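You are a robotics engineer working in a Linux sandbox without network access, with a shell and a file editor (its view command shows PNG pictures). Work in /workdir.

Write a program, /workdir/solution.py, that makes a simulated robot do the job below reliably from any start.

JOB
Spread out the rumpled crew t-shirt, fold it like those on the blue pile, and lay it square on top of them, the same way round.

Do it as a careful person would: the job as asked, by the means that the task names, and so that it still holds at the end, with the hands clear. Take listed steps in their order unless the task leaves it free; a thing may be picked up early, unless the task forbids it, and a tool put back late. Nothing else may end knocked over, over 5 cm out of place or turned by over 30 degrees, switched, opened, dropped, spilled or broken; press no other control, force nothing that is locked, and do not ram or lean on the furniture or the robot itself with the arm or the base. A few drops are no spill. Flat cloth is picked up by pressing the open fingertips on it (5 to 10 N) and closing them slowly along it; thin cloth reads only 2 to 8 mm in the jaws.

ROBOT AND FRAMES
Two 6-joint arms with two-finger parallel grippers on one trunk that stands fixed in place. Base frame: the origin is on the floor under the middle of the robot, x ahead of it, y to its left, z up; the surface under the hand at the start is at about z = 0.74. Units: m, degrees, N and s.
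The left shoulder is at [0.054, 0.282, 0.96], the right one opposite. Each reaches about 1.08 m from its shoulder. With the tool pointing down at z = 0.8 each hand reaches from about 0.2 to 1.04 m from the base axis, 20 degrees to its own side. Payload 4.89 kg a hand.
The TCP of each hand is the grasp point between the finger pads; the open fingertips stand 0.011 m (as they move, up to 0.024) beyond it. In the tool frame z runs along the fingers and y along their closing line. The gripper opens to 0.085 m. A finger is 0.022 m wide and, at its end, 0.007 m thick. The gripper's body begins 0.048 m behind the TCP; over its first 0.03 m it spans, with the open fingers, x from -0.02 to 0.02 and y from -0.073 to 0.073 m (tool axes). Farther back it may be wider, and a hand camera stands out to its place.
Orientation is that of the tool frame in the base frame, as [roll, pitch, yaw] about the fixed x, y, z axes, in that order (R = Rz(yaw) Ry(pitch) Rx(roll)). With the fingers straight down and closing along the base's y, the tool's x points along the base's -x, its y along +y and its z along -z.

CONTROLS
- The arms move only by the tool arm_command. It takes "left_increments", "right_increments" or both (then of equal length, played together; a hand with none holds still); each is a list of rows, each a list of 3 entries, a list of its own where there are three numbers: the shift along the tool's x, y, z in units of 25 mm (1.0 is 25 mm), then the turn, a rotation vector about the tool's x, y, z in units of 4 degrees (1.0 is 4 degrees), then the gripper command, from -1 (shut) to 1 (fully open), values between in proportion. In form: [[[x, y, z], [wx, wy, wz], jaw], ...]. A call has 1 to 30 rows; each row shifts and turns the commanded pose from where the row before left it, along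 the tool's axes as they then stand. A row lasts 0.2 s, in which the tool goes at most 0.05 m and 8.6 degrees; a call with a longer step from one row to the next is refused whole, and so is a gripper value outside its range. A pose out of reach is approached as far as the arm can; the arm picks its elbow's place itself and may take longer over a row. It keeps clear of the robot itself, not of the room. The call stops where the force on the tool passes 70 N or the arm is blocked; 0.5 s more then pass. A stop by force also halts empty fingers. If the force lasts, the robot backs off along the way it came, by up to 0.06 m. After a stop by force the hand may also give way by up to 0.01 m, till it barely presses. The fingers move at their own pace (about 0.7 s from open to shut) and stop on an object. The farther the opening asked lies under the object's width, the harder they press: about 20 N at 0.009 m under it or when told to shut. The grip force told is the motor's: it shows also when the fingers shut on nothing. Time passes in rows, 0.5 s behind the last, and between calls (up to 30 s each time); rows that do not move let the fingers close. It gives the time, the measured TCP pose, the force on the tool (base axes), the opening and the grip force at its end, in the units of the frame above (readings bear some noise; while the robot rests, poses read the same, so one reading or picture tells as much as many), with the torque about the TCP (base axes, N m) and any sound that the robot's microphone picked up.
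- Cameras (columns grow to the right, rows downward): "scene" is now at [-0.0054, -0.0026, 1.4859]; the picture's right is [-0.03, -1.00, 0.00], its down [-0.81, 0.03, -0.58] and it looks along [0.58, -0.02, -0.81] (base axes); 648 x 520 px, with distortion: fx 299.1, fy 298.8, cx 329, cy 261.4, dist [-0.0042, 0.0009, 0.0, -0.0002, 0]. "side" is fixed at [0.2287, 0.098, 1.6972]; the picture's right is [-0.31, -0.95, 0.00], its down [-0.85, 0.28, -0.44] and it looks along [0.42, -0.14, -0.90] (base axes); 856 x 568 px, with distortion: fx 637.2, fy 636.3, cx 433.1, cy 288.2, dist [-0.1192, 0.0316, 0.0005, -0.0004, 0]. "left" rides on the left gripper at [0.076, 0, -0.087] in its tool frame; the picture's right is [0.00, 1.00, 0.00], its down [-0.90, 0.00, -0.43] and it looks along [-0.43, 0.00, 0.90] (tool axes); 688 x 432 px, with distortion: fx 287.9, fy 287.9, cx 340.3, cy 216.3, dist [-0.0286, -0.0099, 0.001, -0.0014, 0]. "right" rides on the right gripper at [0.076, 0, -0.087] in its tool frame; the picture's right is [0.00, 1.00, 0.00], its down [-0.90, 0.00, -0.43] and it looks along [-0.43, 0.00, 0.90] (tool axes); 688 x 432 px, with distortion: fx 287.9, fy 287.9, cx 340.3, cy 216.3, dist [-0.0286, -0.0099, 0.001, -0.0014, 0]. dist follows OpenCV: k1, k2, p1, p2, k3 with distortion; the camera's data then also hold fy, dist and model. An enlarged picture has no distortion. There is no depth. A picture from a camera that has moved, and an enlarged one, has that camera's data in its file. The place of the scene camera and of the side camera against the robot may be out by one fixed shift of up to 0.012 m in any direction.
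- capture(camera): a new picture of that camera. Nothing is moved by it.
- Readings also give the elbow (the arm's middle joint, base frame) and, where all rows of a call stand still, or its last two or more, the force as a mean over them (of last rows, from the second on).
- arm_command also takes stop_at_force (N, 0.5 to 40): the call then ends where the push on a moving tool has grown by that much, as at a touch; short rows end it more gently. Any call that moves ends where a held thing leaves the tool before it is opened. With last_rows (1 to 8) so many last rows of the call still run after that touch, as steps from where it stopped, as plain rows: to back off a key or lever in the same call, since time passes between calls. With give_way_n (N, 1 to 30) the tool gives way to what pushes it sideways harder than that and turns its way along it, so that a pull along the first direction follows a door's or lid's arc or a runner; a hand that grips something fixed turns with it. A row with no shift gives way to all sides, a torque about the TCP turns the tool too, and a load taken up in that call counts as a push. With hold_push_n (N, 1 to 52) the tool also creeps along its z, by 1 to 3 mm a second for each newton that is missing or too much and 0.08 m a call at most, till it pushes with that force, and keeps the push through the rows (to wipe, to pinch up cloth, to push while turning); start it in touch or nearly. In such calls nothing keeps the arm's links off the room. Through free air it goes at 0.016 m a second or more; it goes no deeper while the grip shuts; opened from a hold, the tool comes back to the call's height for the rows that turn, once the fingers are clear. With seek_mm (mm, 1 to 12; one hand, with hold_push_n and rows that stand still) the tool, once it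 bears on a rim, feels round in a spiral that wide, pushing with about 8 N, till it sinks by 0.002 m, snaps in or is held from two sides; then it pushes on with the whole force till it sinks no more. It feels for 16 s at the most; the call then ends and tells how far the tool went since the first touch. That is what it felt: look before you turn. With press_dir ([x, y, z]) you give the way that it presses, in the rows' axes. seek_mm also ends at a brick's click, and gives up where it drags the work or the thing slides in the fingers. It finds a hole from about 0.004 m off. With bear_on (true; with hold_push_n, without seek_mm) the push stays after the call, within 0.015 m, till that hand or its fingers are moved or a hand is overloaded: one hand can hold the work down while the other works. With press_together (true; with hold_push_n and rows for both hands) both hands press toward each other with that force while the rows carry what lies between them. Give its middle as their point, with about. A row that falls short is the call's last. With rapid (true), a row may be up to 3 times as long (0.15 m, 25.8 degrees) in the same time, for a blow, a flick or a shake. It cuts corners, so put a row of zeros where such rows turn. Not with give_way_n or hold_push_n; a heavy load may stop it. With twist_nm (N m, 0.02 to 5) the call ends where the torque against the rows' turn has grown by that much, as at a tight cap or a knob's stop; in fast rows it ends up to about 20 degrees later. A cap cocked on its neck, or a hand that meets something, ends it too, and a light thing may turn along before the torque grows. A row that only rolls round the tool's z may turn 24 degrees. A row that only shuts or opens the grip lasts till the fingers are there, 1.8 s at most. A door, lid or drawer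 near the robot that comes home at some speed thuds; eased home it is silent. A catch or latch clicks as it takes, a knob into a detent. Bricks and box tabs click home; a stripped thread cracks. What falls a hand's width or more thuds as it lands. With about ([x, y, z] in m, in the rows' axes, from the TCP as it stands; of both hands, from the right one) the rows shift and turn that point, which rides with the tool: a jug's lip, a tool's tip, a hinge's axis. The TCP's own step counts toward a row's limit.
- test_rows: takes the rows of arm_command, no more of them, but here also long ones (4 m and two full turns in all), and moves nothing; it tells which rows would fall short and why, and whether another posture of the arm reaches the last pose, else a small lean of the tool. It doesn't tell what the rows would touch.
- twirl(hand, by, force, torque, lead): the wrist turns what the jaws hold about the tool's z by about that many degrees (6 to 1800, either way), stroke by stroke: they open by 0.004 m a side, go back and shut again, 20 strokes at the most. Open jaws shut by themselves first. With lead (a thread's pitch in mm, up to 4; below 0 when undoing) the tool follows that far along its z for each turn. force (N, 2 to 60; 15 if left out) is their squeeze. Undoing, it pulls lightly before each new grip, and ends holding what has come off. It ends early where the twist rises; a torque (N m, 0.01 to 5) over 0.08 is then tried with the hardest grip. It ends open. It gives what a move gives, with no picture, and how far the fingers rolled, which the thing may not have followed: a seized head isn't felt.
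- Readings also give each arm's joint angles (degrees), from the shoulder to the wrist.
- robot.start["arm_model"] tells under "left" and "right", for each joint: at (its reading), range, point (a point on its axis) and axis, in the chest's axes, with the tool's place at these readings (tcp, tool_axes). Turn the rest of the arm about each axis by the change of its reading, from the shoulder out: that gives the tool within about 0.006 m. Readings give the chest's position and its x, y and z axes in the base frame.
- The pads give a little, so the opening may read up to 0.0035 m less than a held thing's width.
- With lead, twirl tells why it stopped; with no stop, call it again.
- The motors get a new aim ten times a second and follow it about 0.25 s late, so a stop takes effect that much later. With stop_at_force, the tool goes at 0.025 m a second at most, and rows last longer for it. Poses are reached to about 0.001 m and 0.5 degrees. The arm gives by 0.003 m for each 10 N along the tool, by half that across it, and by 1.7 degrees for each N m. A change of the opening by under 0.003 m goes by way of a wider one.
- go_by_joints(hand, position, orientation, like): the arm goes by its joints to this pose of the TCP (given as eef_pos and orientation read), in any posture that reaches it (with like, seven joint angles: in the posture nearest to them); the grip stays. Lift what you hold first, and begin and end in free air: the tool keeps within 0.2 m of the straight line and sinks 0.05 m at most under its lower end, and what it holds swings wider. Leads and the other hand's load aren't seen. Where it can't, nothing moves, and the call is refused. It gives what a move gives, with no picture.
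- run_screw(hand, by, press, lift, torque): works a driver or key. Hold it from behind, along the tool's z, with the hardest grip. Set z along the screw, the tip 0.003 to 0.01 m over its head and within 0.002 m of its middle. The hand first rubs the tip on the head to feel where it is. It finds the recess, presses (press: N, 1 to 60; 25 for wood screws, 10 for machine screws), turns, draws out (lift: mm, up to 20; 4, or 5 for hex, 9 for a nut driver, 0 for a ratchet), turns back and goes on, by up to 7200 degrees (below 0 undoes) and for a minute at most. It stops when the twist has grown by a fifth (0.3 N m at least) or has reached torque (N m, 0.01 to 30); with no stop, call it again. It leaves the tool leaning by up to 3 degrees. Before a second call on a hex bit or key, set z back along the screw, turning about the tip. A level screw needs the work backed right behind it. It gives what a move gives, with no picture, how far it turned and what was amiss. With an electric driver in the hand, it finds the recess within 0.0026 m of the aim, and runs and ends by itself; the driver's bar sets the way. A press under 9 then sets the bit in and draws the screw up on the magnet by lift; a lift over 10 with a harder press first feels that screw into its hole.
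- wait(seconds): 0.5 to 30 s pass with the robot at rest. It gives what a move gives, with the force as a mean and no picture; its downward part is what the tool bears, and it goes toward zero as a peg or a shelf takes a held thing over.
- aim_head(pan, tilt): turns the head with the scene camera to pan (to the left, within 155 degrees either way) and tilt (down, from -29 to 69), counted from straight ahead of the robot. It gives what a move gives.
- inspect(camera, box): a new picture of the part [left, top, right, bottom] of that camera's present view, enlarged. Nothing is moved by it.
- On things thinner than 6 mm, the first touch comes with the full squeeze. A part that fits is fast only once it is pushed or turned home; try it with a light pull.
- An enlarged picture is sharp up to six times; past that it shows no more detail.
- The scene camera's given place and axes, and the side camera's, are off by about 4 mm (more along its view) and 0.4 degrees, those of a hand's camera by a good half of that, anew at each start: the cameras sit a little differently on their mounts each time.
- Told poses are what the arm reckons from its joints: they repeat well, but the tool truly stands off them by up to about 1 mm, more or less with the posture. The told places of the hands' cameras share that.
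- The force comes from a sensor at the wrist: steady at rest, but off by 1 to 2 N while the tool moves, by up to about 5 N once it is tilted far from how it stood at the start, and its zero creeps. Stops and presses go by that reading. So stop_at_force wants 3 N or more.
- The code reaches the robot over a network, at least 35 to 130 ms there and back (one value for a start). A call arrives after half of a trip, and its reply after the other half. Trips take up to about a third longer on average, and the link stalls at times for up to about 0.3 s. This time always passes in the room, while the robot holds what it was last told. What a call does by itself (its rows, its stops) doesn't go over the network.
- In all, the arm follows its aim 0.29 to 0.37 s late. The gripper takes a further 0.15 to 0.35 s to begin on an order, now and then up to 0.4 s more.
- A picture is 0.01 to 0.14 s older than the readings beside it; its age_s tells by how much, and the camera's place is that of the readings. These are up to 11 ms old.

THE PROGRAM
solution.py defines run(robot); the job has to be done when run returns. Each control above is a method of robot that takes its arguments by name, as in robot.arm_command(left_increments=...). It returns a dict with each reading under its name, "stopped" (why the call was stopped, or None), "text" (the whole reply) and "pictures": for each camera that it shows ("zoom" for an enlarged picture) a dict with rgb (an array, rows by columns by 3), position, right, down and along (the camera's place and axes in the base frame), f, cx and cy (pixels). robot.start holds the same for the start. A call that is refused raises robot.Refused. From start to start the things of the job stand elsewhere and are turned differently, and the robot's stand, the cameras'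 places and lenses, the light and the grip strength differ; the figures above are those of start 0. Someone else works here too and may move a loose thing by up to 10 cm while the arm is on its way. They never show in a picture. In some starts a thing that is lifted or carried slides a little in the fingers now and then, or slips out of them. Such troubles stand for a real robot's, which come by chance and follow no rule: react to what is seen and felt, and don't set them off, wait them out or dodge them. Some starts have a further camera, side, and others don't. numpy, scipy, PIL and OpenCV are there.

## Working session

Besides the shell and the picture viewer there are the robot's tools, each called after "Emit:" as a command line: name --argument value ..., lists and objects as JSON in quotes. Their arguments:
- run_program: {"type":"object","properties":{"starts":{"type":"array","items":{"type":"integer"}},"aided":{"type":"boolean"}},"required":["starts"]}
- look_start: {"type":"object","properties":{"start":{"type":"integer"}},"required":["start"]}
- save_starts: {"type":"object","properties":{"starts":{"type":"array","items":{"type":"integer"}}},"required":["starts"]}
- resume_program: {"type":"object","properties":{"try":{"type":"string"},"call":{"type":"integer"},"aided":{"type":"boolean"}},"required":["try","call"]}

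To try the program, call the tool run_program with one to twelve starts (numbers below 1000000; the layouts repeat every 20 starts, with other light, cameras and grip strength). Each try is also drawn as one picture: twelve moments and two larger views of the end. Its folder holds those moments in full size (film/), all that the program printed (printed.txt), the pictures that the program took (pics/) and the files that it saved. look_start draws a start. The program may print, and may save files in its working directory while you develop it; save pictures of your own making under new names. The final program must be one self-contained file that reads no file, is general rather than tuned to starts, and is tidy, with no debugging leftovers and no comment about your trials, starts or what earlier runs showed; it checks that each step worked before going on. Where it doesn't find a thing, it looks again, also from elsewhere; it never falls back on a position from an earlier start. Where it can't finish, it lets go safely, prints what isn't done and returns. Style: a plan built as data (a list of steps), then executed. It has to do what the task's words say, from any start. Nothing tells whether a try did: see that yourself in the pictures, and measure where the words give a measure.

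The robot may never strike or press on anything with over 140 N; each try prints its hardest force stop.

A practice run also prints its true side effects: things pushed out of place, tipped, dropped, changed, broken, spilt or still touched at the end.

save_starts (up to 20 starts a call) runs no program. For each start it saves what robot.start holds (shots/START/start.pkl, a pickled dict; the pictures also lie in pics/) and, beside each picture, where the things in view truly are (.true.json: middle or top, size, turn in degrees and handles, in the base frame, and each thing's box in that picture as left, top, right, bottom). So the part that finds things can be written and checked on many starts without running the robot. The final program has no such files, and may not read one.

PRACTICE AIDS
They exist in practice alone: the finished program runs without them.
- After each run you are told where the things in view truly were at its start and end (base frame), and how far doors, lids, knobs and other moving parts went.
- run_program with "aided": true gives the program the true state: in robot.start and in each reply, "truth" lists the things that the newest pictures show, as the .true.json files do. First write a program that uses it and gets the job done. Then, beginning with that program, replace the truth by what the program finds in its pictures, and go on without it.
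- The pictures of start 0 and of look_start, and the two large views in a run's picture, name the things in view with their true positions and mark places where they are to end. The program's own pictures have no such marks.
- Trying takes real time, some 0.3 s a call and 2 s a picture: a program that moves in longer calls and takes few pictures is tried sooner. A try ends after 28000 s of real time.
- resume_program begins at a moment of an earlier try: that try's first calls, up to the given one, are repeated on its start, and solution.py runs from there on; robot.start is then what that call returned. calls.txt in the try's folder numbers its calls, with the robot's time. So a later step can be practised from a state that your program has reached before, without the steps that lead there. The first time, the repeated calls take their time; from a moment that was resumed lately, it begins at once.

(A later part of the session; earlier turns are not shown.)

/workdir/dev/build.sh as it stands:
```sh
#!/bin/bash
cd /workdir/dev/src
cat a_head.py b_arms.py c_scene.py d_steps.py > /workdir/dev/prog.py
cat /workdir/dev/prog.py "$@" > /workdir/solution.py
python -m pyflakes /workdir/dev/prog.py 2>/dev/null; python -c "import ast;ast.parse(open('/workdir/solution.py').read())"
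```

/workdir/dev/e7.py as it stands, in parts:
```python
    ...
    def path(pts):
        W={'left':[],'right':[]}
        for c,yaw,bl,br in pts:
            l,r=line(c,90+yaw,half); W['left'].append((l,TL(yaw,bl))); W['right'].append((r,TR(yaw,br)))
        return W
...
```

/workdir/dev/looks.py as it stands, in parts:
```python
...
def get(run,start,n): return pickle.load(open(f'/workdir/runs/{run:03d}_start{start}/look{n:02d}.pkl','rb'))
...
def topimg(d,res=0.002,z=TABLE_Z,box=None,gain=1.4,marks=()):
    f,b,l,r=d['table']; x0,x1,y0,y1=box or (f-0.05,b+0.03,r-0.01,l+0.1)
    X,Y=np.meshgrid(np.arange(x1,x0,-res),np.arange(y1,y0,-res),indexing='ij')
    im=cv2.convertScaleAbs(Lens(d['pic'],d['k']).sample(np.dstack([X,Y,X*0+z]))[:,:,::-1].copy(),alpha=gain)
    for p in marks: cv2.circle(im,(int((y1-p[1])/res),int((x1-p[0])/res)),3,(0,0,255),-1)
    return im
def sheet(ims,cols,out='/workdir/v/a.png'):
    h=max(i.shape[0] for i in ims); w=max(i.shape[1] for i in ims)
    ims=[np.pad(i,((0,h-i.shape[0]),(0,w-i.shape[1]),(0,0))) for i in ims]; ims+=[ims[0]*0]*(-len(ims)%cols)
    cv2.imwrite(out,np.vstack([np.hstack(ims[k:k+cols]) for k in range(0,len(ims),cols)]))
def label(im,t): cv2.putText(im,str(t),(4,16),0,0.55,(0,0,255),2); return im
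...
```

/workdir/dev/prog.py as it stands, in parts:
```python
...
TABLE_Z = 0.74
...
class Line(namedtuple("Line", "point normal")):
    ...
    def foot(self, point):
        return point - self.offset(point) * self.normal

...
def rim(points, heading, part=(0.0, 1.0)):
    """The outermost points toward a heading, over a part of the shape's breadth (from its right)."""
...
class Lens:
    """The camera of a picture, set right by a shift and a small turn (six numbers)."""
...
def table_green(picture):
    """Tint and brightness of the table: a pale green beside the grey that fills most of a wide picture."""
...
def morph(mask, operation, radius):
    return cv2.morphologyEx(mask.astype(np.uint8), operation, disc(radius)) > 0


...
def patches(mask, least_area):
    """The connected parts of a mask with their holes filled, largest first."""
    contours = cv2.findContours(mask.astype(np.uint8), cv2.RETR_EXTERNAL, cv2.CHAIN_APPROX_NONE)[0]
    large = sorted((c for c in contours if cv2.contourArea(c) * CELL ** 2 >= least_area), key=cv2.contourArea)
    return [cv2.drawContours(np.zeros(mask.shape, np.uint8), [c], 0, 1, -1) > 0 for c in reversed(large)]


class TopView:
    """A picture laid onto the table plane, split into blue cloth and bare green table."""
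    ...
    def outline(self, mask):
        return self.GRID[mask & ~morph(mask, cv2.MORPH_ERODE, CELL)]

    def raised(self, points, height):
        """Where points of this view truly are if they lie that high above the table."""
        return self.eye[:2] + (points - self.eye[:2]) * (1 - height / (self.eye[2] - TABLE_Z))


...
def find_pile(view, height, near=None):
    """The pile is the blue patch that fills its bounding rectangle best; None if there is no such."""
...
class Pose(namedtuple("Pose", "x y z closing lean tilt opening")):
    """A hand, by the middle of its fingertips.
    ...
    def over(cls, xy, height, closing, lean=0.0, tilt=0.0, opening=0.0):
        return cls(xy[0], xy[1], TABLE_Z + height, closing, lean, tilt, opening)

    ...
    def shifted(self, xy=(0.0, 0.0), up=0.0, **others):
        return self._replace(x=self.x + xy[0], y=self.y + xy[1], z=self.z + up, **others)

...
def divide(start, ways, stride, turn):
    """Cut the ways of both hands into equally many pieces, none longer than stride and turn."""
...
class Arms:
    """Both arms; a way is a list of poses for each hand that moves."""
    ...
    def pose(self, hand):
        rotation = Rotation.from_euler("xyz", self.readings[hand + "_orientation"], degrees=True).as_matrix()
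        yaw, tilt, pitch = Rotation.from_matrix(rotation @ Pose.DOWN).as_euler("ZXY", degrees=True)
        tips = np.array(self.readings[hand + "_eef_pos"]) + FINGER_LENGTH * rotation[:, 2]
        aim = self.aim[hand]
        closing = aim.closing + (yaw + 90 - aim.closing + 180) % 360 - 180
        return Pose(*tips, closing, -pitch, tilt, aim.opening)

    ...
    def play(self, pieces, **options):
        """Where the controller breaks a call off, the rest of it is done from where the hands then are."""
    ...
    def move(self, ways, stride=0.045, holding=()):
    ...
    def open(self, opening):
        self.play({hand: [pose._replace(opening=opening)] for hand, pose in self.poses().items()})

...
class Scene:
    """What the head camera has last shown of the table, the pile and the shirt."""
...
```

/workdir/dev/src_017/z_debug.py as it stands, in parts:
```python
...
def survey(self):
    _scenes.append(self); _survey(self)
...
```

Emit:
run_program --starts '[200,201,202,203,204,205,207,209,210,211,213,214]'

```text
start 200: the program ran to its end; ended at 184 s after 106 calls; force stops 0; side effects: none; picture: runs/034_start200/film.png
truly, at the start (base frame, m): blue t-shirt middle [0.482, 0.02, 0.754], its own corners (two of the hem, then the upper outer ends) [[0.736, -0.156, 0.746], [0.694, 0.237, 0.741], [0.343, 0.274, 0.746], [0.363, -0.187, 0.745]], the middle of its top edge [0.363, 0.033, 0.776], 44% lying open; folded blue t-shirt middle [0.532, -0.419, 0.769], turned -89.0 degrees; folded blue t-shirt middle [0.549, -0.414, 0.749], turned -91.0 degrees
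truly, at the end (base frame, m): blue t-shirt middle [0.504, -0.418, 0.792], its own corners (two of the hem, then the upper outer ends) [[0.652, -0.372, 0.782], [0.645, -0.495, 0.782], [0.563, -0.377, 0.795], [0.57, -0.453, 0.792]], the middle of its top edge [0.694, -0.421, 0.781], 29% lying open; folded blue t-shirt middle [0.531, -0.419, 0.769], turned -89.0 degrees; folded blue t-shirt middle [0.549, -0.414, 0.749], turned -91.0 degrees; white wiping cloth middle [0.554, 0.527, 0.758], its own corners [[0.595, 0.443, 0.741], [0.518, 0.48, 0.741], [0.507, 0.527, 0.741], [0.59, 0.657, 0.741]], 30% lying open
The shirt is folded and lies on the pile.

start 201: the program ran to its end; ended at 189 s after 104 calls; force stops 0; side effects: none; picture: runs/034_start201/film.png
truly, at the start (base frame, m): blue t-shirt middle [0.559, 0.045, 0.754], its own corners (two of the hem, then the upper outer ends) [[0.768, -0.182, 0.746], [0.813, 0.21, 0.741], [0.477, 0.322, 0.746], [0.396, -0.132, 0.745]], the middle of its top edge [0.445, 0.083, 0.776], 44% lying open; folded blue t-shirt middle [0.532, -0.419, 0.769], turned -89.0 degrees; folded blue t-shirt middle [0.549, -0.414, 0.749], turned -91.0 degrees
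truly, at the end (base frame, m): blue t-shirt middle [0.513, -0.426, 0.794], its own corners (two of the hem, then the upper outer ends) [[0.662, -0.347, 0.781], [0.623, -0.504, 0.793], [0.589, -0.39, 0.791], [0.577, -0.481, 0.803]], the middle of its top edge [0.712, -0.427, 0.781], 29% lying open; folded blue t-shirt middle [0.532, -0.419, 0.769], turned -89.0 degrees; folded blue t-shirt middle [0.549, -0.414, 0.749], turned -91.0 degrees; white wiping cloth middle [0.554, 0.527, 0.758], its own corners [[0.595, 0.443, 0.741], [0.518, 0.479, 0.741], [0.507, 0.528, 0.741], [0.589, 0.658, 0.741]], 30% lying open
The shirt is folded and lies on the pile.

start 202: the program ran to its end; ended at 193 s after 105 calls; force stops 0; side effects: none; picture: runs/034_start202/film.png
truly, at the start (base frame, m): blue t-shirt middle [0.54, -0.017, 0.754], its own corners (two of the hem, then the upper outer ends) [[0.773, -0.219, 0.746], [0.774, 0.175, 0.741], [0.428, 0.25, 0.747], [0.398, -0.211, 0.744]], the middle of its top edge [0.423, 0.009, 0.776], 44% lying open; folded blue t-shirt middle [0.582, -0.469, 0.769], turned -89.0 degrees; folded blue t-shirt middle [0.599, -0.464, 0.749], turned -91.0 degrees
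truly, at the end (base frame, m): blue t-shirt middle [0.553, -0.473, 0.792], its own corners (two of the hem, then the upper outer ends) [[0.699, -0.433, 0.796], [0.674, -0.569, 0.783], [0.625, -0.448, 0.794], [0.604, -0.525, 0.793]], the middle of its top edge [0.741, -0.465, 0.781], 29% lying open; folded blue t-shirt middle [0.582, -0.469, 0.769], turned -89.0 degrees; white wiping cloth middle [0.604, 0.478, 0.758], its own corners [[0.645, 0.394, 0.741], [0.568, 0.426, 0.741], [0.557, 0.478, 0.741], [0.64, 0.608, 0.741]], 30% lying open; folded blue t-shirt middle [0.599, -0.464, 0.749], turned -91.0 degrees; orange wiping cloth middle [0.365, 0.504, 0.755], its own corners [[0.321, 0.383, 0.75], [0.359, 0.462, 0.741], [0.43, 0.607, 0.741], [0.46, 0.485, 0.741]], 32% lying open
The shirt is folded and lies on the pile.

start 203: the program ran to its end; ended at 188 s after 124 calls; force stops 0; side effects: none; picture: runs/034_start203/film.png
truly, at the start (base frame, m): blue t-shirt middle [0.692, 0.03, 0.754], its own corners (two of the hem, then the upper outer ends) [[0.943, -0.148, 0.746], [0.906, 0.244, 0.741], [0.555, 0.285, 0.746], [0.57, -0.176, 0.745]], the middle of its top edge [0.573, 0.044, 0.776], 44% lying open; folded blue t-shirt middle [0.732, -0.419, 0.769], turned -89.0 degrees; folded blue t-shirt middle [0.749, -0.414, 0.749], turned -91.0 degrees
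truly, at the end (base frame, m): blue t-shirt middle [0.706, -0.418, 0.795], its own corners (two of the hem, then the upper outer ends) [[0.854, -0.356, 0.781], [0.8, -0.503, 0.785], [0.798, -0.432, 0.795], [0.79, -0.374, 0.798]], the middle of its top edge [0.9, -0.4, 0.781], 30% lying open; folded blue t-shirt middle [0.732, -0.419, 0.769], turned -89.0 degrees; folded blue t-shirt middle [0.749, -0.414, 0.749], turned -91.0 degrees; orange wiping cloth middle [0.515, 0.554, 0.755], its own corners [[0.471, 0.433, 0.75], [0.509, 0.512, 0.741], [0.58, 0.657, 0.741], [0.61, 0.535, 0.741]], 32% lying open; white wiping cloth middle [0.755, 0.529, 0.757], its own corners [[0.794, 0.443, 0.741], [0.721, 0.482, 0.741], [0.707, 0.528, 0.741], [0.79, 0.66, 0.742]], 29% lying open
The shirt is folded and lies on the pile.

start 204: the program ran to its end; ended at 188 s after 104 calls; force stops 0; side effects: none; picture: runs/034_start204/film.png
truly, at the start (base frame, m): blue t-shirt middle [0.535, 0.016, 0.754], its own corners (two of the hem, then the upper outer ends) [[0.785, -0.166, 0.746], [0.753, 0.227, 0.741], [0.402, 0.272, 0.746], [0.41, -0.189, 0.745]], the middle of its top edge [0.416, 0.032, 0.776], 44% lying open; folded blue t-shirt middle [0.532, -0.419, 0.769], turned -89.0 degrees; folded blue t-shirt middle [0.549, -0.414, 0.749], turned -91.0 degrees; white wiping cloth middle [0.554, 0.527, 0.758], its own corners [[0.595, 0.443, 0.741], [0.518, 0.48, 0.741], [0.507, 0.528, 0.741], [0.589, 0.658, 0.741]], 30% lying open
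truly, at the end (base frame, m): blue t-shirt middle [0.509, -0.421, 0.794], its own corners (two of the hem, then the upper outer ends) [[0.618, -0.375, 0.806], [0.631, -0.512, 0.781], [0.584, -0.382, 0.807], [0.573, -0.452, 0.799]], the middle of its top edge [0.707, -0.415, 0.781], 30% lying open; folded blue t-shirt middle [0.532, -0.419, 0.769], turned -89.0 degrees; folded blue t-shirt middle [0.549, -0.414, 0.749], turned -91.0 degrees; white wiping cloth middle [0.554, 0.527, 0.758], its own corners [[0.595, 0.443, 0.741], [0.518, 0.48, 0.741], [0.507, 0.528, 0.741], [0.589, 0.658, 0.741]], 30% lying open
The shirt is folded and lies on the pile.

start 205: the program ran to its end; ended at 183 s after 104 calls; force stops 0; side effects: none; picture: runs/034_start205/film.png
truly, at the start (base frame, m): blue t-shirt middle [0.573, 0.028, 0.754], its own corners (two of the hem, then the upper outer ends) [[0.831, -0.143, 0.746], [0.781, 0.248, 0.741], [0.429, 0.278, 0.746], [0.457, -0.183, 0.744]], the middle of its top edge [0.454, 0.038, 0.776], 44% lying open; folded blue t-shirt middle [0.532, -0.419, 0.769], turned -89.0 degrees; folded blue t-shirt middle [0.549, -0.414, 0.749], turned -91.0 degrees
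truly, at the end (base frame, m): blue t-shirt middle [0.505, -0.419, 0.795], its own corners (two of the hem, then the upper outer ends) [[0.634, -0.354, 0.785], [0.668, -0.503, 0.786], [0.575, -0.39, 0.81], [0.552, -0.446, 0.789]], the middle of its top edge [0.696, -0.418, 0.781], 28% lying open; folded blue t-shirt middle [0.532, -0.419, 0.769], turned -89.0 degrees; folded blue t-shirt middle [0.549, -0.414, 0.749], turned -91.0 degrees; white wiping cloth middle [0.554, 0.527, 0.758], its own corners [[0.595, 0.443, 0.741], [0.518, 0.48, 0.741], [0.507, 0.528, 0.741], [0.589, 0.658, 0.741]], 30% lying open
The shirt is folded and lies on the pile.

start 207: the program ran to its end; ended at 188 s after 107 calls; force stops 0; side effects: none; picture: runs/034_start207/film.png
truly, at the start (base frame, m): blue t-shirt middle [0.631, 0.059, 0.754], its own corners (two of the hem, then the upper outer ends) [[0.848, -0.161, 0.746], [0.88, 0.232, 0.741], [0.54, 0.334, 0.746], [0.474, -0.123, 0.745]], the middle of its top edge [0.517, 0.094, 0.776], 44% lying open; folded blue t-shirt middle [0.632, -0.419, 0.769], turned -89.0 degrees; folded blue t-shirt middle [0.649, -0.414, 0.749], turned -91.0 degrees; white wiping cloth middle [0.654, 0.527, 0.758], its own corners [[0.695, 0.443, 0.741], [0.618, 0.48, 0.741], [0.607, 0.528, 0.741], [0.689, 0.658, 0.741]], 30% lying open
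truly, at the end (base frame, m): blue t-shirt middle [0.604, -0.416, 0.792], its own corners (two of the hem, then the upper outer ends) [[0.748, -0.365, 0.79], [0.696, -0.458, 0.801], [0.683, -0.372, 0.793], [0.671, -0.458, 0.793]], the middle of its top edge [0.798, -0.413, 0.781], 28% lying open; folded blue t-shirt middle [0.632, -0.419, 0.769], turned -89.0 degrees; folded blue t-shirt middle [0.649, -0.414, 0.749], turned -91.0 degrees; white wiping cloth middle [0.655, 0.528, 0.758], its own corners [[0.695, 0.445, 0.741], [0.619, 0.476, 0.742], [0.607, 0.528, 0.741], [0.69, 0.658, 0.741]], 29% lying open; orange wiping cloth middle [0.415, 0.554, 0.755], its own corners [[0.371, 0.433, 0.75], [0.409, 0.512, 0.741], [0.48, 0.657, 0.741], [0.51, 0.535, 0.741]], 32% lying open
The shirt is folded and lies on the pile.

start 209: the program ran to its end; ended at 192 s after 104 calls; force stops 0; side effects: none; picture: runs/034_start209/film.png
truly, at the start (base frame, m): blue t-shirt middle [0.532, 0.036, 0.754], its own corners (two of the hem, then the upper outer ends) [[0.779, -0.148, 0.746], [0.751, 0.245, 0.741], [0.4, 0.294, 0.746], [0.406, -0.167, 0.745]], the middle of its top edge [0.413, 0.053, 0.776], 44% lying open; folded blue t-shirt middle [0.532, -0.419, 0.769], turned -89.0 degrees; folded blue t-shirt middle [0.549, -0.414, 0.749], turned -91.0 degrees; white wiping cloth middle [0.554, 0.527, 0.758], its own corners [[0.595, 0.443, 0.741], [0.518, 0.48, 0.741], [0.507, 0.527, 0.741], [0.59, 0.657, 0.741]], 30% lying open
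truly, at the end (base frame, m): blue t-shirt middle [0.51, -0.418, 0.794], its own corners (two of the hem, then the upper outer ends) [[0.644, -0.349, 0.79], [0.639, -0.545, 0.781], [0.586, -0.379, 0.805], [0.562, -0.456, 0.793]], the middle of its top edge [0.706, -0.413, 0.781], 29% lying open; folded blue t-shirt middle [0.532, -0.419, 0.769], turned -89.0 degrees; folded blue t-shirt middle [0.549, -0.414, 0.749], turned -91.0 degrees; white wiping cloth middle [0.554, 0.527, 0.758], its own corners [[0.595, 0.443, 0.741], [0.518, 0.48, 0.741], [0.507, 0.527, 0.741], [0.59, 0.657, 0.741]], 30% lying open
The shirt is folded and lies on the pile.

start 210: the program ran to its end; ended at 180 s after 104 calls; force stops 1, the hardest at 70 N; side effects: none; picture: runs/034_start210/film.png
truly, at the start (base frame, m): blue t-shirt middle [0.555, 0.019, 0.754], its own corners (two of the hem, then the upper outer ends) [[0.825, -0.131, 0.746], [0.744, 0.256, 0.741], [0.39, 0.257, 0.746], [0.456, -0.2, 0.745]], the middle of its top edge [0.435, 0.02, 0.776], 44% lying open; folded blue t-shirt middle [0.532, -0.419, 0.769], turned -89.0 degrees; folded blue t-shirt middle [0.549, -0.414, 0.749], turned -91.0 degrees
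truly, at the end (base frame, m): blue t-shirt middle [0.511, -0.42, 0.795], its own corners (two of the hem, then the upper outer ends) [[0.628, -0.35, 0.803], [0.629, -0.51, 0.781], [0.594, -0.39, 0.798], [0.551, -0.456, 0.81]], the middle of its top edge [0.708, -0.422, 0.781], 29% lying open; folded blue t-shirt middle [0.532, -0.419, 0.769], turned -89.0 degrees; folded blue t-shirt middle [0.549, -0.414, 0.749], turned -91.0 degrees; white wiping cloth middle [0.554, 0.527, 0.758], its own corners [[0.595, 0.443, 0.741], [0.518, 0.48, 0.741], [0.507, 0.528, 0.741], [0.589, 0.658, 0.741]], 30% lying open
The shirt is folded and lies on the pile.

start 211: the program ran to its end; ended at 198 s after 104 calls; force stops 0; side effects: none; picture: runs/034_start211/film.png
truly, at the start (base frame, m): blue t-shirt middle [0.533, 0.03, 0.754], its own corners (two of the hem, then the upper outer ends) [[0.77, -0.168, 0.746], [0.764, 0.226, 0.741], [0.418, 0.295, 0.746], [0.396, -0.166, 0.745]], the middle of its top edge [0.416, 0.053, 0.776], 44% lying open; folded blue t-shirt middle [0.532, -0.419, 0.769], turned -89.0 degrees; folded blue t-shirt middle [0.549, -0.414, 0.749], turned -91.0 degrees
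truly, at the end (base frame, m): blue t-shirt middle [0.507, -0.419, 0.792], its own corners (two of the hem, then the upper outer ends) [[0.67, -0.352, 0.789], [0.639, -0.497, 0.801], [0.574, -0.402, 0.793], [0.572, -0.456, 0.788]], the middle of its top edge [0.691, -0.423, 0.781], 29% lying open; folded blue t-shirt middle [0.531, -0.419, 0.769], turned -89.0 degrees; folded blue t-shirt middle [0.549, -0.414, 0.749], turned -91.0 degrees; white wiping cloth middle [0.554, 0.527, 0.758], its own corners [[0.596, 0.442, 0.741], [0.517, 0.477, 0.741], [0.507, 0.527, 0.741], [0.59, 0.658, 0.741]], 30% lying open
The shirt is folded and lies on the pile.

start 213: the program ran to its end; ended at 179 s after 105 calls; force stops 0; side effects: none; picture: runs/034_start213/film.png
truly, at the start (base frame, m): blue t-shirt middle [0.529, -0.073, 0.754], its own corners (two of the hem, then the upper outer ends) [[0.779, -0.256, 0.746], [0.746, 0.138, 0.741], [0.396, 0.184, 0.746], [0.404, -0.277, 0.745]], the middle of its top edge [0.411, -0.058, 0.776], 44% lying open; folded blue t-shirt middle [0.532, -0.469, 0.769], turned -89.0 degrees; folded blue t-shirt middle [0.549, -0.464, 0.749], turned -91.0 degrees; white wiping cloth middle [0.554, 0.477, 0.758], its own corners [[0.595, 0.393, 0.741], [0.518, 0.43, 0.741], [0.507, 0.478, 0.741], [0.589, 0.608, 0.741]], 30% lying open
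truly, at the end (base frame, m): blue t-shirt middle [0.506, -0.466, 0.792], its own corners (two of the hem, then the upper outer ends) [[0.655, -0.412, 0.799], [0.64, -0.573, 0.781], [0.584, -0.443, 0.793], [0.584, -0.471, 0.786]], the middle of its top edge [0.696, -0.472, 0.781], 31% lying open; white wiping cloth middle [0.554, 0.478, 0.758], its own corners [[0.594, 0.394, 0.741], [0.518, 0.428, 0.742], [0.507, 0.478, 0.741], [0.59, 0.608, 0.741]], 30% lying open; folded blue t-shirt middle [0.532, -0.469, 0.769], turned -89.0 degrees; folded blue t-shirt middle [0.549, -0.464, 0.749], turned -91.0 degrees
The shirt is folded and lies on the pile.

start 214: the program ran to its end; ended at 174 s after 105 calls; force stops 0; side effects: none; picture: runs/034_start214/film.png
truly, at the start (base frame, m): blue t-shirt middle [0.55, 0.038, 0.754], its own corners (two of the hem, then the upper outer ends) [[0.838, -0.071, 0.746], [0.702, 0.3, 0.741], [0.352, 0.249, 0.746], [0.484, -0.194, 0.745]], the middle of its top edge [0.431, 0.021, 0.776], 44% lying open; folded blue t-shirt middle [0.532, -0.419, 0.769], turned -89.0 degrees; folded blue t-shirt middle [0.549, -0.414, 0.749], turned -91.0 degrees; white wiping cloth middle [0.554, 0.527, 0.758], its own corners [[0.595, 0.443, 0.741], [0.518, 0.48, 0.741], [0.507, 0.528, 0.741], [0.589, 0.658, 0.741]], 30% lying open
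truly, at the end (base frame, m): blue t-shirt middle [0.503, -0.416, 0.793], its own corners (two of the hem, then the upper outer ends) [[0.653, -0.33, 0.782], [0.618, -0.491, 0.786], [0.574, -0.393, 0.803], [0.567, -0.454, 0.793]], the middle of its top edge [0.695, -0.409, 0.781], 30% lying open; folded blue t-shirt middle [0.532, -0.419, 0.769], turned -89.0 degrees; folded blue t-shirt middle [0.549, -0.414, 0.749], turned -91.0 degrees; white wiping cloth middle [0.555, 0.529, 0.758], its own corners [[0.594, 0.444, 0.741], [0.518, 0.47, 0.742], [0.507, 0.528, 0.741], [0.59, 0.66, 0.741]], 30% lying open
The shirt is folded and lies on the pile.
```

```bash
cd /workdir/runs/034_start210; ls . pics film | head -90 | tr '\n' ' '; cat pics/$(ls pics | grep json | tail -1); echo; paste <(cat calls.txt) <(cat ../034_start209/calls.txt) | awk '{d=$2-p; e=$6-q; p=$2; q=$6; if ($4=="arm_command") printf "%d:%.1f/%.1f ", $1,d,e}'; echo; sed -n 1,40p /workdir/dev/looks.py
```

```text
.: calls.txt film film.png pics printed.txt solution.py  film: 00_0s.png 01_9s.png 02_29s.png 03_41s.png 04_55s.png 05_76s.png 06_89s.png 07_108s.png 08_120s.png 09_134s.png 10_165s.png 11_180s.png  pics: 000_left.json 000_left.png 000_right.json 000_right.png 000_scene.json 000_scene.png 000_side.json 000_side.png 003_scene.json 003_scene.png 004_zoom.json 004_zoom.png 006_zoom.json 006_zoom.png 007_zoom.json 007_zoom.png 010_zoom.json 010_zoom.png 011_zoom.json 011_zoom.png 016_zoom.json 016_zoom.png 017_zoom.json 017_zoom.png 021_zoom.json 021_zoom.png 026_zoom.json 026_zoom.png 039_zoom.json 039_zoom.png 043_zoom.json 043_zoom.png 049_zoom.json 049_zoom.png 051_zoom.json 051_zoom.png 069_zoom.json 069_zoom.png 073_zoom.json 073_zoom.png 078_zoom.json 078_zoom.png 086_zoom.json 086_zoom.png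 090_zoom.json 090_zoom.png 095_zoom.json 095_zoom.png 103_zoom.json 103_zoom.png 108_zoom.json 108_zoom.png 113_zoom.json 113_zoom.png 117_zoom.json 117_zoom.png 128_zoom.json 128_zoom.png {"position": [-0.003, -0.0069, 1.4889], "right": [-0.0863, -0.9963, 0.0001], "down": [-0.7856, 0.068, -0.615], "along": [0.6127, -0.0532, -0.7886], "f": 438.0, "cx": 325.8, "cy": 244.9, "age_s": 0.033}
1:2.1/1.5 5:2.1/2.2 8:3.2/2.4 11:2.7/2.7 12:4.1/4.1 13:3.1/2.5 17:3.7/3.3 19:1.1/1.2 20:1.7/1.7 21:3.2/3.7 24:3.2/3.3 25:3.1/3.1 26:3.2/3.1 27:2.3/2.5 28:2.3/2.3 29:1.4/1.3 30:1.3/1.3 31:3.4/3.5 34:2.4/3.3 35:2.3/2.3 37:1.2/2.1 38:1.7/1.7 39:5.8/5.8 41:2.7/2.8 44:2.2/2.8 45:1.1/1.9 46:1.6/1.7 47:1.7/5.9 49:3.4/4.4 50:3.3/4.1 51:3.5/4.4 52:3.2/4.2 53:1.3/2.3 54:1.3/1.4 55:3.2/3.4 58:3.6/3.6 60:1.1/1.1 61:1.7/1.7 62:2.4/5.9 64:3.2/3.1 65:3.0/3.1 66:1.3/1.5 67:1.3/1.3 68:3.4/3.5 71:2.6/3.6 72:2.5/3.3 74:1.1/1.1 75:1.6/1.7 76:1.8/1.9 78:4.0/3.2 79:3.1/3.1 80:2.5/1.5 81:1.3/1.6 82:3.7/3.9 85:3.2/3.3 86:3.1/3.1 88:1.1/1.2 89:1.7/1.7 90:5.8/3.1 93:3.1/3.1 94:3.7/2.9 97:4.0/3.1 98:3.9/3.1 99:3.1/3.3 100:1.5/1.5 101:1.5/1.5 102:2.6/2.9 103:2.5/2.5 
import sys,pickle,glob; sys.path.insert(0,'/workdir/dev')
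from prog import *
np.set_printoptions(precision=3,suppress=True,linewidth=220)
def get(run,start,n): return pickle.load(open(f'/workdir/runs/{run:03d}_start{start}/look{n:02d}.pkl','rb'))
def truth(d,name='blue t-shirt'):
    t=d['truth']; t=t['things'] if isinstance(t,dict) else t
    return [x for x in t or [] if x['name']==name]
def topimg(d,res=0.002,z=TABLE_Z,box=None,gain=1.4,marks=()):
    f,b,l,r=d['table']; x0,x1,y0,y1=box or (f-0.05,b+0.03,r-0.01,l+0.1)
    X,Y=np.meshgrid(np.arange(x1,x0,-res),np.arange(y1,y0,-res),indexing='ij')
    im=cv2.convertScaleAbs(Lens(d['pic'],d['k']).sample(np.dstack([X,Y,X*0+z]))[:,:,::-1].copy(),alpha=gain)
    for p in marks: cv2.circle(im,(int((y1-p[1])/res),int((x1-p[0])/res)),3,(0,0,255),-1)
    return im
def sheet(ims,cols,out='/workdir/v/a.png'):
    h=max(i.shape[0] for i in ims); w=max(i.shape[1] for i in ims)
    ims=[np.pad(i,((0,h-i.shape[0]),(0,w-i.shape[1]),(0,0))) for i in ims]; ims+=[ims[0]*0]*(-len(ims)%cols)
    cv2.imwrite(out,np.vstack([np.hstack(ims[k:k+cols]) for k in range(0,len(ims),cols)]))
def label(im,t): cv2.putText(im,str(t),(4,16),0,0.55,(0,0,255),2); return im
def old_green(d):
    sm=cv2.GaussianBlur(Lens(d["pic"],d["k"]).sample(np.dstack([TopView.GRID,np.full(TopView.GRID.shape[:2],TABLE_Z)])).astype(np.float32),(0,0),0.8)
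    b,g=tint(sm); br=sm.mean(2); m=(g>0.15)&(b<0.2)&(br>30); return [np.median(c[m]) for c in (b,g,br)]
def scene_of(d):
    sc=Scene(None,None); sc.correction=d['k']; sc.table=Table(*d['table']); sc.pile=Pile(*d['pile']); sc.park=lambda:None
    sc.span=d.get("span") or 0.6; sc.green=d.get("green") or old_green(d); sc.glance=lambda:TopView(Lens(d["pic"],d["k"]),sc.green); sc.find_shirt(); return sc
if __name__=='__main__':
    run=int(sys.argv[1]); cols=int(sys.argv[2]); res=float(sys.argv[3]); ims=[]
    for a in sys.argv[4:]:
        s,ns=a.split(':')
        for n in ns.split(','): ims.append(label(topimg(get(run,int(s),int(n)),res),f'{s}:{n}'))
    sheet(ims,cols)
```

View /workdir/runs/034_start210/film.png

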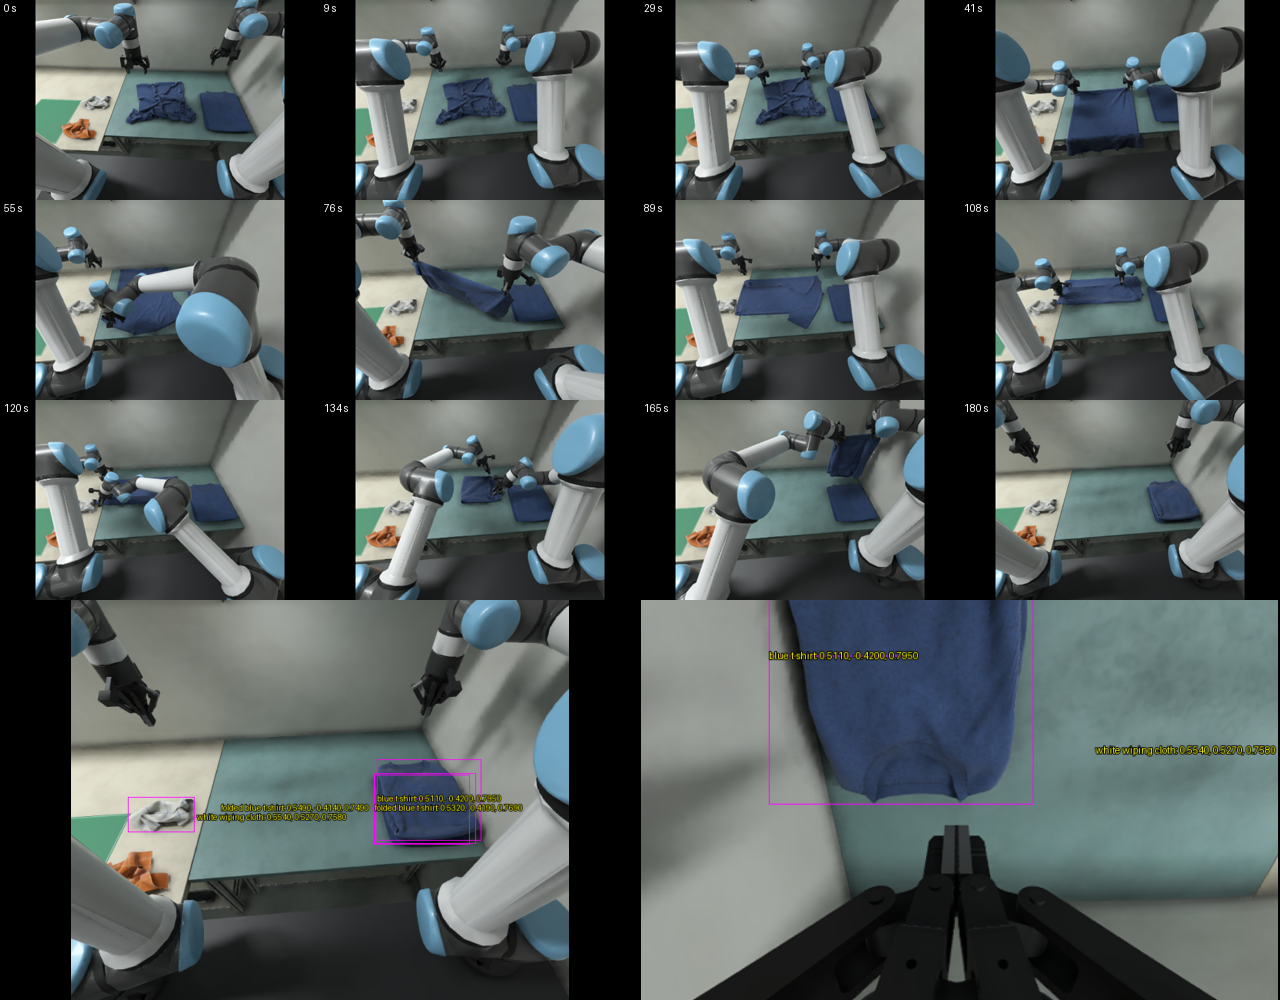

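```bash
cat > /tmp/fin2.py <<'E'
import sys,json,os; sys.path.insert(0,'/workdir/dev')
from looks import *
def load(f):
    p=json.load(open(f)); p['rgb']=cv2.imread(f[:-5]+'.png')[:,:,::-1].copy(); return p
run=int(sys.argv[1]); ims=[]; hs=[]
for dd in sorted(glob.glob(f'/workdir/runs/{run:03d}_start*')):
    s=int(dd.split('start')[-1]); L=s%20
    c=np.array([0.532+{2:.05,12:.05,15:.05,7:.1,8:.1,3:.2}.get(L,0),-0.419-(0.05 if L in (2,12,13,18) else 0)])
    zs=sorted(glob.glob(dd+'/pics/*_zoom.json')); g=table_green(load(sorted(glob.glob(dd+'/pics/*_scene.json'))[1]))
    first,lastp=load(zs[6]),load(zs[-1]); k=np.zeros(6)
    for _ in range(3):
        pile=find_pile(TopView(Lens(first,k),g),0.039); k[:2]+=c+(-0.001,0)-pile.centre
    res=0.0014; box=(c[0]-0.23,c[0]+0.23,c[1]-0.2,c[1]+0.2)
    def frame(im):
        cv2.rectangle(im,(int((0.2-0.143)/res),int((0.23-0.186)/res)),(int((0.2+0.143)/res),int((0.23+0.186)/res)),(0,255,255),1); return label(im,s)
    ims.append(frame(topimg(dict(pic=lastp,k=k,table=(0,0,0,0)),res,0.795,box,1.6)))
    f=cv2.imread(dd+'/film.png'); hs.append(label(cv2.convertScaleAbs(cv2.resize(f[600:880,700:1120],None,fx=0.72,fy=0.72,interpolation=cv2.INTER_AREA),alpha=1.5),s))
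    v=TopView(Lens(lastp,k),g); m=patches(morph(v.cloth,cv2.MORPH_OPEN,0.004),0.05); m=min(m,key=lambda q:np.linalg.norm(v.GRID[q].mean(0)-c)); o=v.outline(m)
    far=v.raised(o,0.043)-c; side=v.raised(o,0.06)-c; band=side[abs(side[:,0])<0.15]; foot=(o-c)[abs(o[:,0]-c[0])<0.15]
    fo=TopView(Lens(first,k),g).outline(pile.mask); f0=(fo-c)[abs(fo[:,0]-c[0])<0.15]
    print(s,'collar tips beyond pile end %+.0f'%((far[:,0].max()-0.186)*1000),'| wall side beyond pile edge: max %+.0f median %+.0f'%((-band[:,1].min()-0.143)*1000,(-np.median(rim(band,-90)[:,1])-0.143)*1000),'| left outline beyond pile foot %+.0f'%((foot[:,1].max()-f0[:,1].max())*1000))
sheet(ims,4); sheet(hs,4,'/workdir/v/b.png')
E
cd /workdir; python /tmp/fin2.py 34
```

```text
200 collar tips beyond pile end -8 | wall side beyond pile edge: max +9 median -4 | left outline beyond pile foot +0
201 collar tips beyond pile end +16 | wall side beyond pile edge: max +8 median +4 | left outline beyond pile foot +0
202 collar tips beyond pile end -10 | wall side beyond pile edge: max +8 median -1 | left outline beyond pile foot +0
203 collar tips beyond pile end +1 | wall side beyond pile edge: max +9 median -4 | left outline beyond pile foot +0
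204 collar tips beyond pile end +6 | wall side beyond pile edge: max +9 median +0 | left outline beyond pile foot +0
205 collar tips beyond pile end -6 | wall side beyond pile edge: max +12 median +1 | left outline beyond pile foot +0
207 collar tips beyond pile end -2 | wall side beyond pile edge: max -1 median -12 | left outline beyond pile foot +0
209 collar tips beyond pile end +1 | wall side beyond pile edge: max +2 median -6 | left outline beyond pile foot +0
210 collar tips beyond pile end +4 | wall side beyond pile edge: max +11 median +5 | left outline beyond pile foot +2
211 collar tips beyond pile end -10 | wall side beyond pile edge: max +7 median -2 | left outline beyond pile foot +0
213 collar tips beyond pile end -11 | wall side beyond pile edge: max +10 median -1 | left outline beyond pile foot -2
214 collar tips beyond pile end -3 | wall side beyond pile edge: max +1 median -2 | left outline beyond pile foot +0
```

View /workdir/v/a.png

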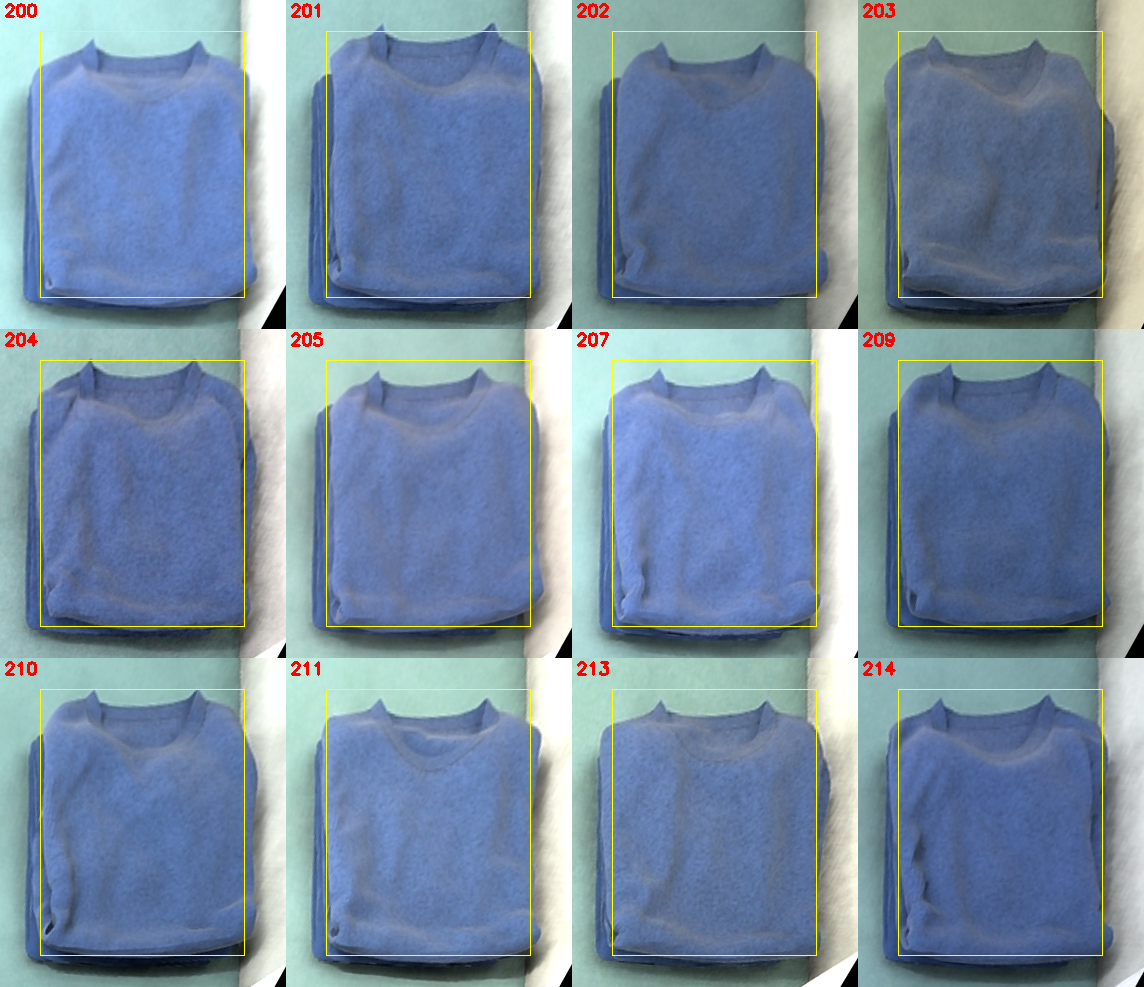

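View /workdir/v/b.png

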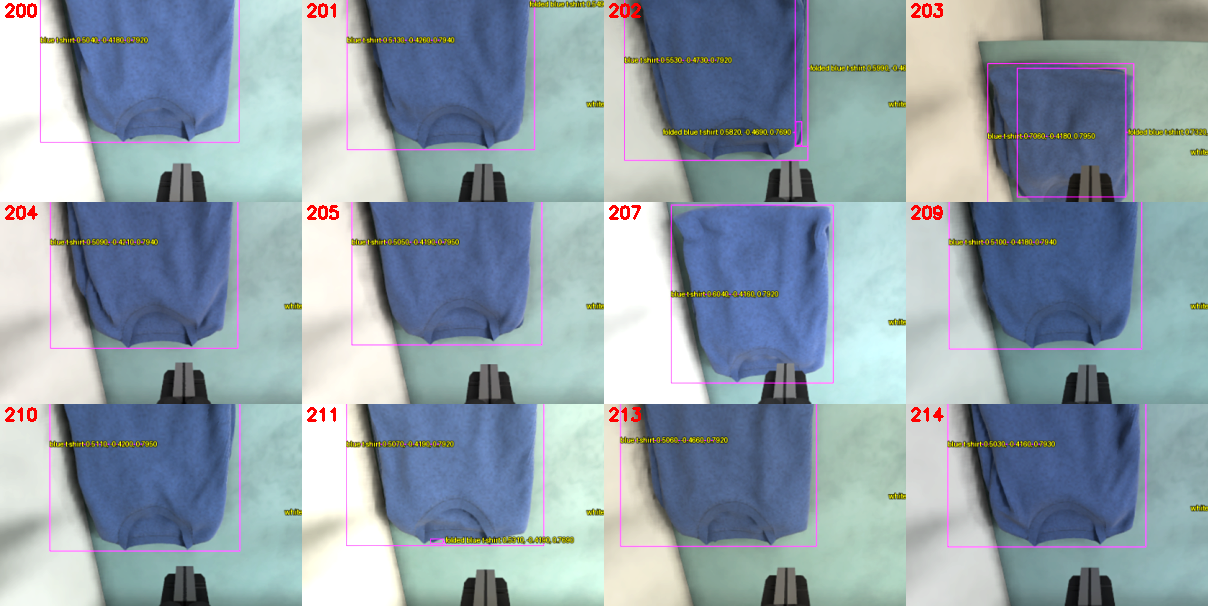

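```bash
cd /workdir/runs; grep -H -i -E "passed its limit|blew" */log.txt */printed.txt 2>/dev/null | cut -c1-330 | tail -20; echo; grep -n -i "stopped\|limit" 033_start122/log.txt | cut -c1-300; echo; sed -n 60,80p 033_start122/log.txt | cut -c1-200
```

```text
019_start30/log.txt:70 [127.0|1263] n=24 L [0.788 0.028 0.943] F=[ 0.5  2.9 -0.1] w=3.2 R [0.579 0.019 0.942] F=[ 0.5  0.7 -1.3] w=3.2 stopped in row 19 (right hand): the force on the tool passed its limit at 70 N (the readings are from after the stop); the commanded pose is now the measured one
019_start30/log.txt:71 [129.8|1412] n=17 L [0.805 0.264 0.954] F=[-1.  -0.2 -0.5] w=3.2 R [0.591 0.259 0.948] F=[ 0.5  0.8 -0.6] w=3.2 stopped in row 12 (right hand): the force on the tool passed its limit at 70 N (the readings are from after the stop); the commanded pose is now the measured one
019_start30/log.txt:73 [132.4|1528] n=16 L [0.793 0.273 0.955] F=[-0.3 -0.5 -0.4] w=35.2 R [0.593 0.223 0.949] F=[ 0.9  0.6 -1.4] w=0.0 stopped in row 4 (right hand): the force on the tool passed its limit at 70 N (the readings are from after the stop); the commanded pose is now the measured one
033_start122/log.txt:12 [15.1|36] n=6 L [0.62  0.421 1.102] F=[-0.1  0.1 -0.6] w=0.0 R [ 0.584 -0.412  0.8  ] F=[-0.3  0.4  3.3] w=0.0 stopped in row 5 (right hand): the force on the tool passed its limit at 70 N (the readings are from after the stop); the commanded pose is now the measured one
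033_start133/log.txt:88 [157.7|5188] n=24 L [ 0.648 -0.253  0.788] F=[ 6.5 -9.2 -0.2] w=5.5 R [ 0.768 -0.415  0.776] F=[-7.6  7.8 15.2] w=7.3 stopped in row 16 (right hand): the force on the tool passed its limit at 81 N (the readings are from after the stop); the commanded pose is now the measured one
004_start0/printed.txt:[28.4|184s] drag L p=[0.937 0.255 0.789] F=[-0.4  0.   1.9] w=5.7 g=2.1 R p=[ 0.938 -0.155  0.788] F=[-1.5  0.3 -0.2] w=5.7 g=6.5 stopped in row 16 (right hand): the force on the tool passed its limit at 77 N (the readings are from after the stop); the commanded pose is now the measured one
004_start0/printed.txt:[30.5|199s] open L p=[0.934 0.253 0.809] F=[-2.3  0.   1.9] w=30.0 g=0.2 R p=[ 0.945 -0.144  0.835] F=[ 0.6 -0.8 12.1] w=28.5 g=0.0 stopped in row 5 (right hand): the force on the tool passed its limit at 104 N (the readings are from after the stop); the commanded pose is now the measured one
004_start4/printed.txt:[29.4|193s] drag L p=[0.938 0.254 0.786] F=[ 0.3  0.4 -0.9] w=4.7 g=5.6 R p=[ 0.942 -0.152  0.807] F=[-8.3  0.5 -5.6] w=3.9 g=43.6 stopped in row 16 (right hand): the force on the tool passed its limit at 99 N (the readings are from after the stop); the commanded pose is now the measured one
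004_start4/printed.txt:[32.0|209s] open L p=[0.943 0.253 0.869] F=[ 6.7  0.8 28.2] w=30.0 g=1.1 R p=[ 0.939 -0.15   0.824] F=[ 2.8 -0.5 -6.9] w=26.1 g=0.1 stopped in row 6 (right hand): the force on the tool passed its limit at 116 N (the readings are from after the stop); the commanded pose is now the measured one
019_start30/printed.txt:fold the hem up: the arms stopped: stopped in row 19 (right hand): the force on the tool passed its limit at 70 N (the readings are from after the stop); the commanded pose is now the measured one
019_start30/printed.txt:while setting the shirt down, the arms stopped: stopped in row 12 (right hand): the force on the tool passed its limit at 70 N (the readings are from after the stop); the commanded pose is now the measured one
019_start30/printed.txt:Stopped: the arms stopped: stopped in row 4 (right hand): the force on the tool passed its limit at 70 N (the readings are from after the stop); the commanded pose is now the measured one. Not done: fold the hem up; lay the shirt square on the pile.
033_start133/printed.txt:while setting the shirt down, the arms stopped: stopped in row 16 (right hand): the force on the tool passed its limit at 81 N (the readings are from after the stop); the commanded pose is now the measured one

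6:12 [15.1|36] n=6 L [0.62  0.421 1.102] F=[-0.1  0.1 -0.6] w=0.0 R [ 0.584 -0.412  0.8  ] F=[-0.3  0.4  3.3] w=0.0 stopped in row 5 (right hand): the force on the tool passed its limit at 70 N (the readings are from after the stop); the commanded pose is now the measured one

66 [118.3|2583] n=19 L [0.866 0.358 0.838] F=[ 0.3  0.3 -0.4] w=50.0 R [0.636 0.344 0.824] F=[-0.6 -1.6 -1.6] w=50.5 
67 glance 14
68 [119.5|2605] n=2 L [0.867 0.357 0.774] F=[0.  0.  0.2] w=50.0 R [0.636 0.365 0.77 ] F=[-1.7 -1.6 -1.3] w=50.5 
69 [121.2|2711] n=5 L [0.867 0.357 0.766] F=[-0.3  0.   5.1] w=50.5 R [0.637 0.37  0.765] F=[-1.6 -3.2  3.8] w=51.2 
70 [123.3|2890] n=2 L [0.866 0.357 0.769] F=[-0.9  0.6  6.4] w=4.0 R [0.637 0.37  0.768] F=[ 0.2 -1.9  6.2] w=4.5 
71 glance 15
72 [129.0|3332] n=24 L [ 0.847 -0.144  0.78 ] F=[0.6 0.3 0.8] w=3.5 R [ 0.63  -0.182  0.781] F=[-0.8 -0.4  0.8] w=4.5 
73 [130.5|3469] n=1 L [ 0.847 -0.143  0.78 ] F=[0.2 0.1 1.2] w=29.5 R [ 0.63  -0.182  0.78 ] F=[-1.2 -2.  -0.5] w=30.0 
74 [131.9|3554] n=3 L [ 0.845 -0.164  0.843] F=[ 0.1 -0.2 -0.1] w=29.5 R [ 0.628 -0.201  0.842] F=[-1.1 -1.  -2.4] w=30.5 
75 [136.1|3594] n=17 L [0.618 0.42  1.102] F=[ 0.5 -0.1 -0.1] w=0.0 R [ 0.6   -0.36   1.104] F=[ 0.1  0.4 -0.2] w=0.0 
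76 glance 16
== grip_spine from call 76
78 [142.0|3613] n=25 L [0.619 0.065 0.825] F=[-0.3  0.4 -0.7] w=60.5 R [0.784 0.041 0.828] F=[-0.6  0.7  0.4] w=60.0 
79 glance 17
80 [143.4|3655] n=2 L [0.637 0.056 0.771] F=[-0.7  4.4  7.9] w=62.0 R [0.803 0.039 0.77 ] F=[-0.5  0.2  1.5] w=60.0 
81 [145.1|3756] n=5 L [0.637 0.056 0.771] F=[-1.5  2.9  6.2] w=61.5 R [0.804 0.039 0.768] F=[-1.5  0.5  4.2] w=60.0 
82 [148.4|4100] n=2 L [0.637 0.054 0.772] F=[ 1.2 -0.2  8. ] w=8.8 R [0.804 0.038 0.772] F=[0.2 0.  7.7] w=7.5 
83 glance 18
== lift_packet from call 83
85 arm_command REFUSED the controller broke the call off; the robot may have moved
86 [156.1|4809] n=1 L [ 0.595 -0.225  1.169] F=[-0.5  0.  -0.7] w=35.5 R [ 0.709 -0.357  1.177] F=[0.6 0.7 0.2] w=35.2 
```

```bash
cd /workdir/runs; grep -h -E "^12 \[" 028*/log.txt 033*/log.txt | sed -E 's/.* R (\[[^]]*\]) F=(\[[^]]*\]) w=[0-9.]+ (.{0,110}).*/\1 \2 \3/' | head -8
cd /workdir/dev; cat > src/x5.py <<'E'

def _run(robot):
    arms = Arms(robot); scene = Scene(robot, arms)
    scene.survey(); out = []
    for k in range(12):
        stride = (0.02, 0.004, 0.0025)[k % 3]
        above = Pose.over(scene.pile.centre + [0.03 * (k // 3 - 1.5), 0.06], 0.075, 90)
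        arms.move({"right": [above]})
        start = arms.pose("right")
        st = arms.play(divide({"right": start}, {"right": [start.shifted(up=-0.06)]}, stride, 8), stop_at_force=4)
        out.append(f"{stride}:{(arms.pose('right').z - TABLE_Z) * 1000:.1f}/{arms.readings['right_contact_force'][2]:.0f}{'!' if 'limit' in str(st) else ''}")
        arms.move({"right": [above]})
    print(*sorted(out))
E
./build.sh z_debug.py x5.py
```

```text
[ 0.519 -0.372  0.801] [-2.5  0.4  4.3] stopped in row 5 (right hand): the force on the tool changed by as much as was asked; the commanded pose now l
[ 0.536 -0.372  0.803] [-0.3  0.3 -0.2] stopped in row 5 (right hand): the force on the tool changed by as much as was asked; the commanded pose now l
[ 0.589 -0.402  0.803] [ 0.1 -0.1 -0.3] stopped in row 5 (right hand): the force on the tool changed by as much as was asked; the commanded pose now l
[ 0.74  -0.38   0.802] [ 0.  -0.1 -0.4] stopped in row 5 (right hand): the force on the tool changed by as much as was asked; the commanded pose now l
[ 0.522 -0.367  0.8  ] [-1.3 -0.2  4.2] stopped in row 5 (right hand): the force on the tool changed by as much as was asked; the commanded pose now l
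[ 0.528 -0.369  0.8  ] [ 0.  -0.8  3.8] stopped in row 5 (right hand): the force on the tool changed by as much as was asked; the commanded pose now l
[ 0.618 -0.362  0.802] [0.2 0.3 0.6] stopped in row 5 (right hand): the force on the tool changed by as much as was asked; the commanded pose now l
[ 0.549 -0.344  0.801] [-0.7  0.4  3.6] stopped in row 5 (right hand): the force on the tool changed by as much as was asked; the commanded pose now l
```

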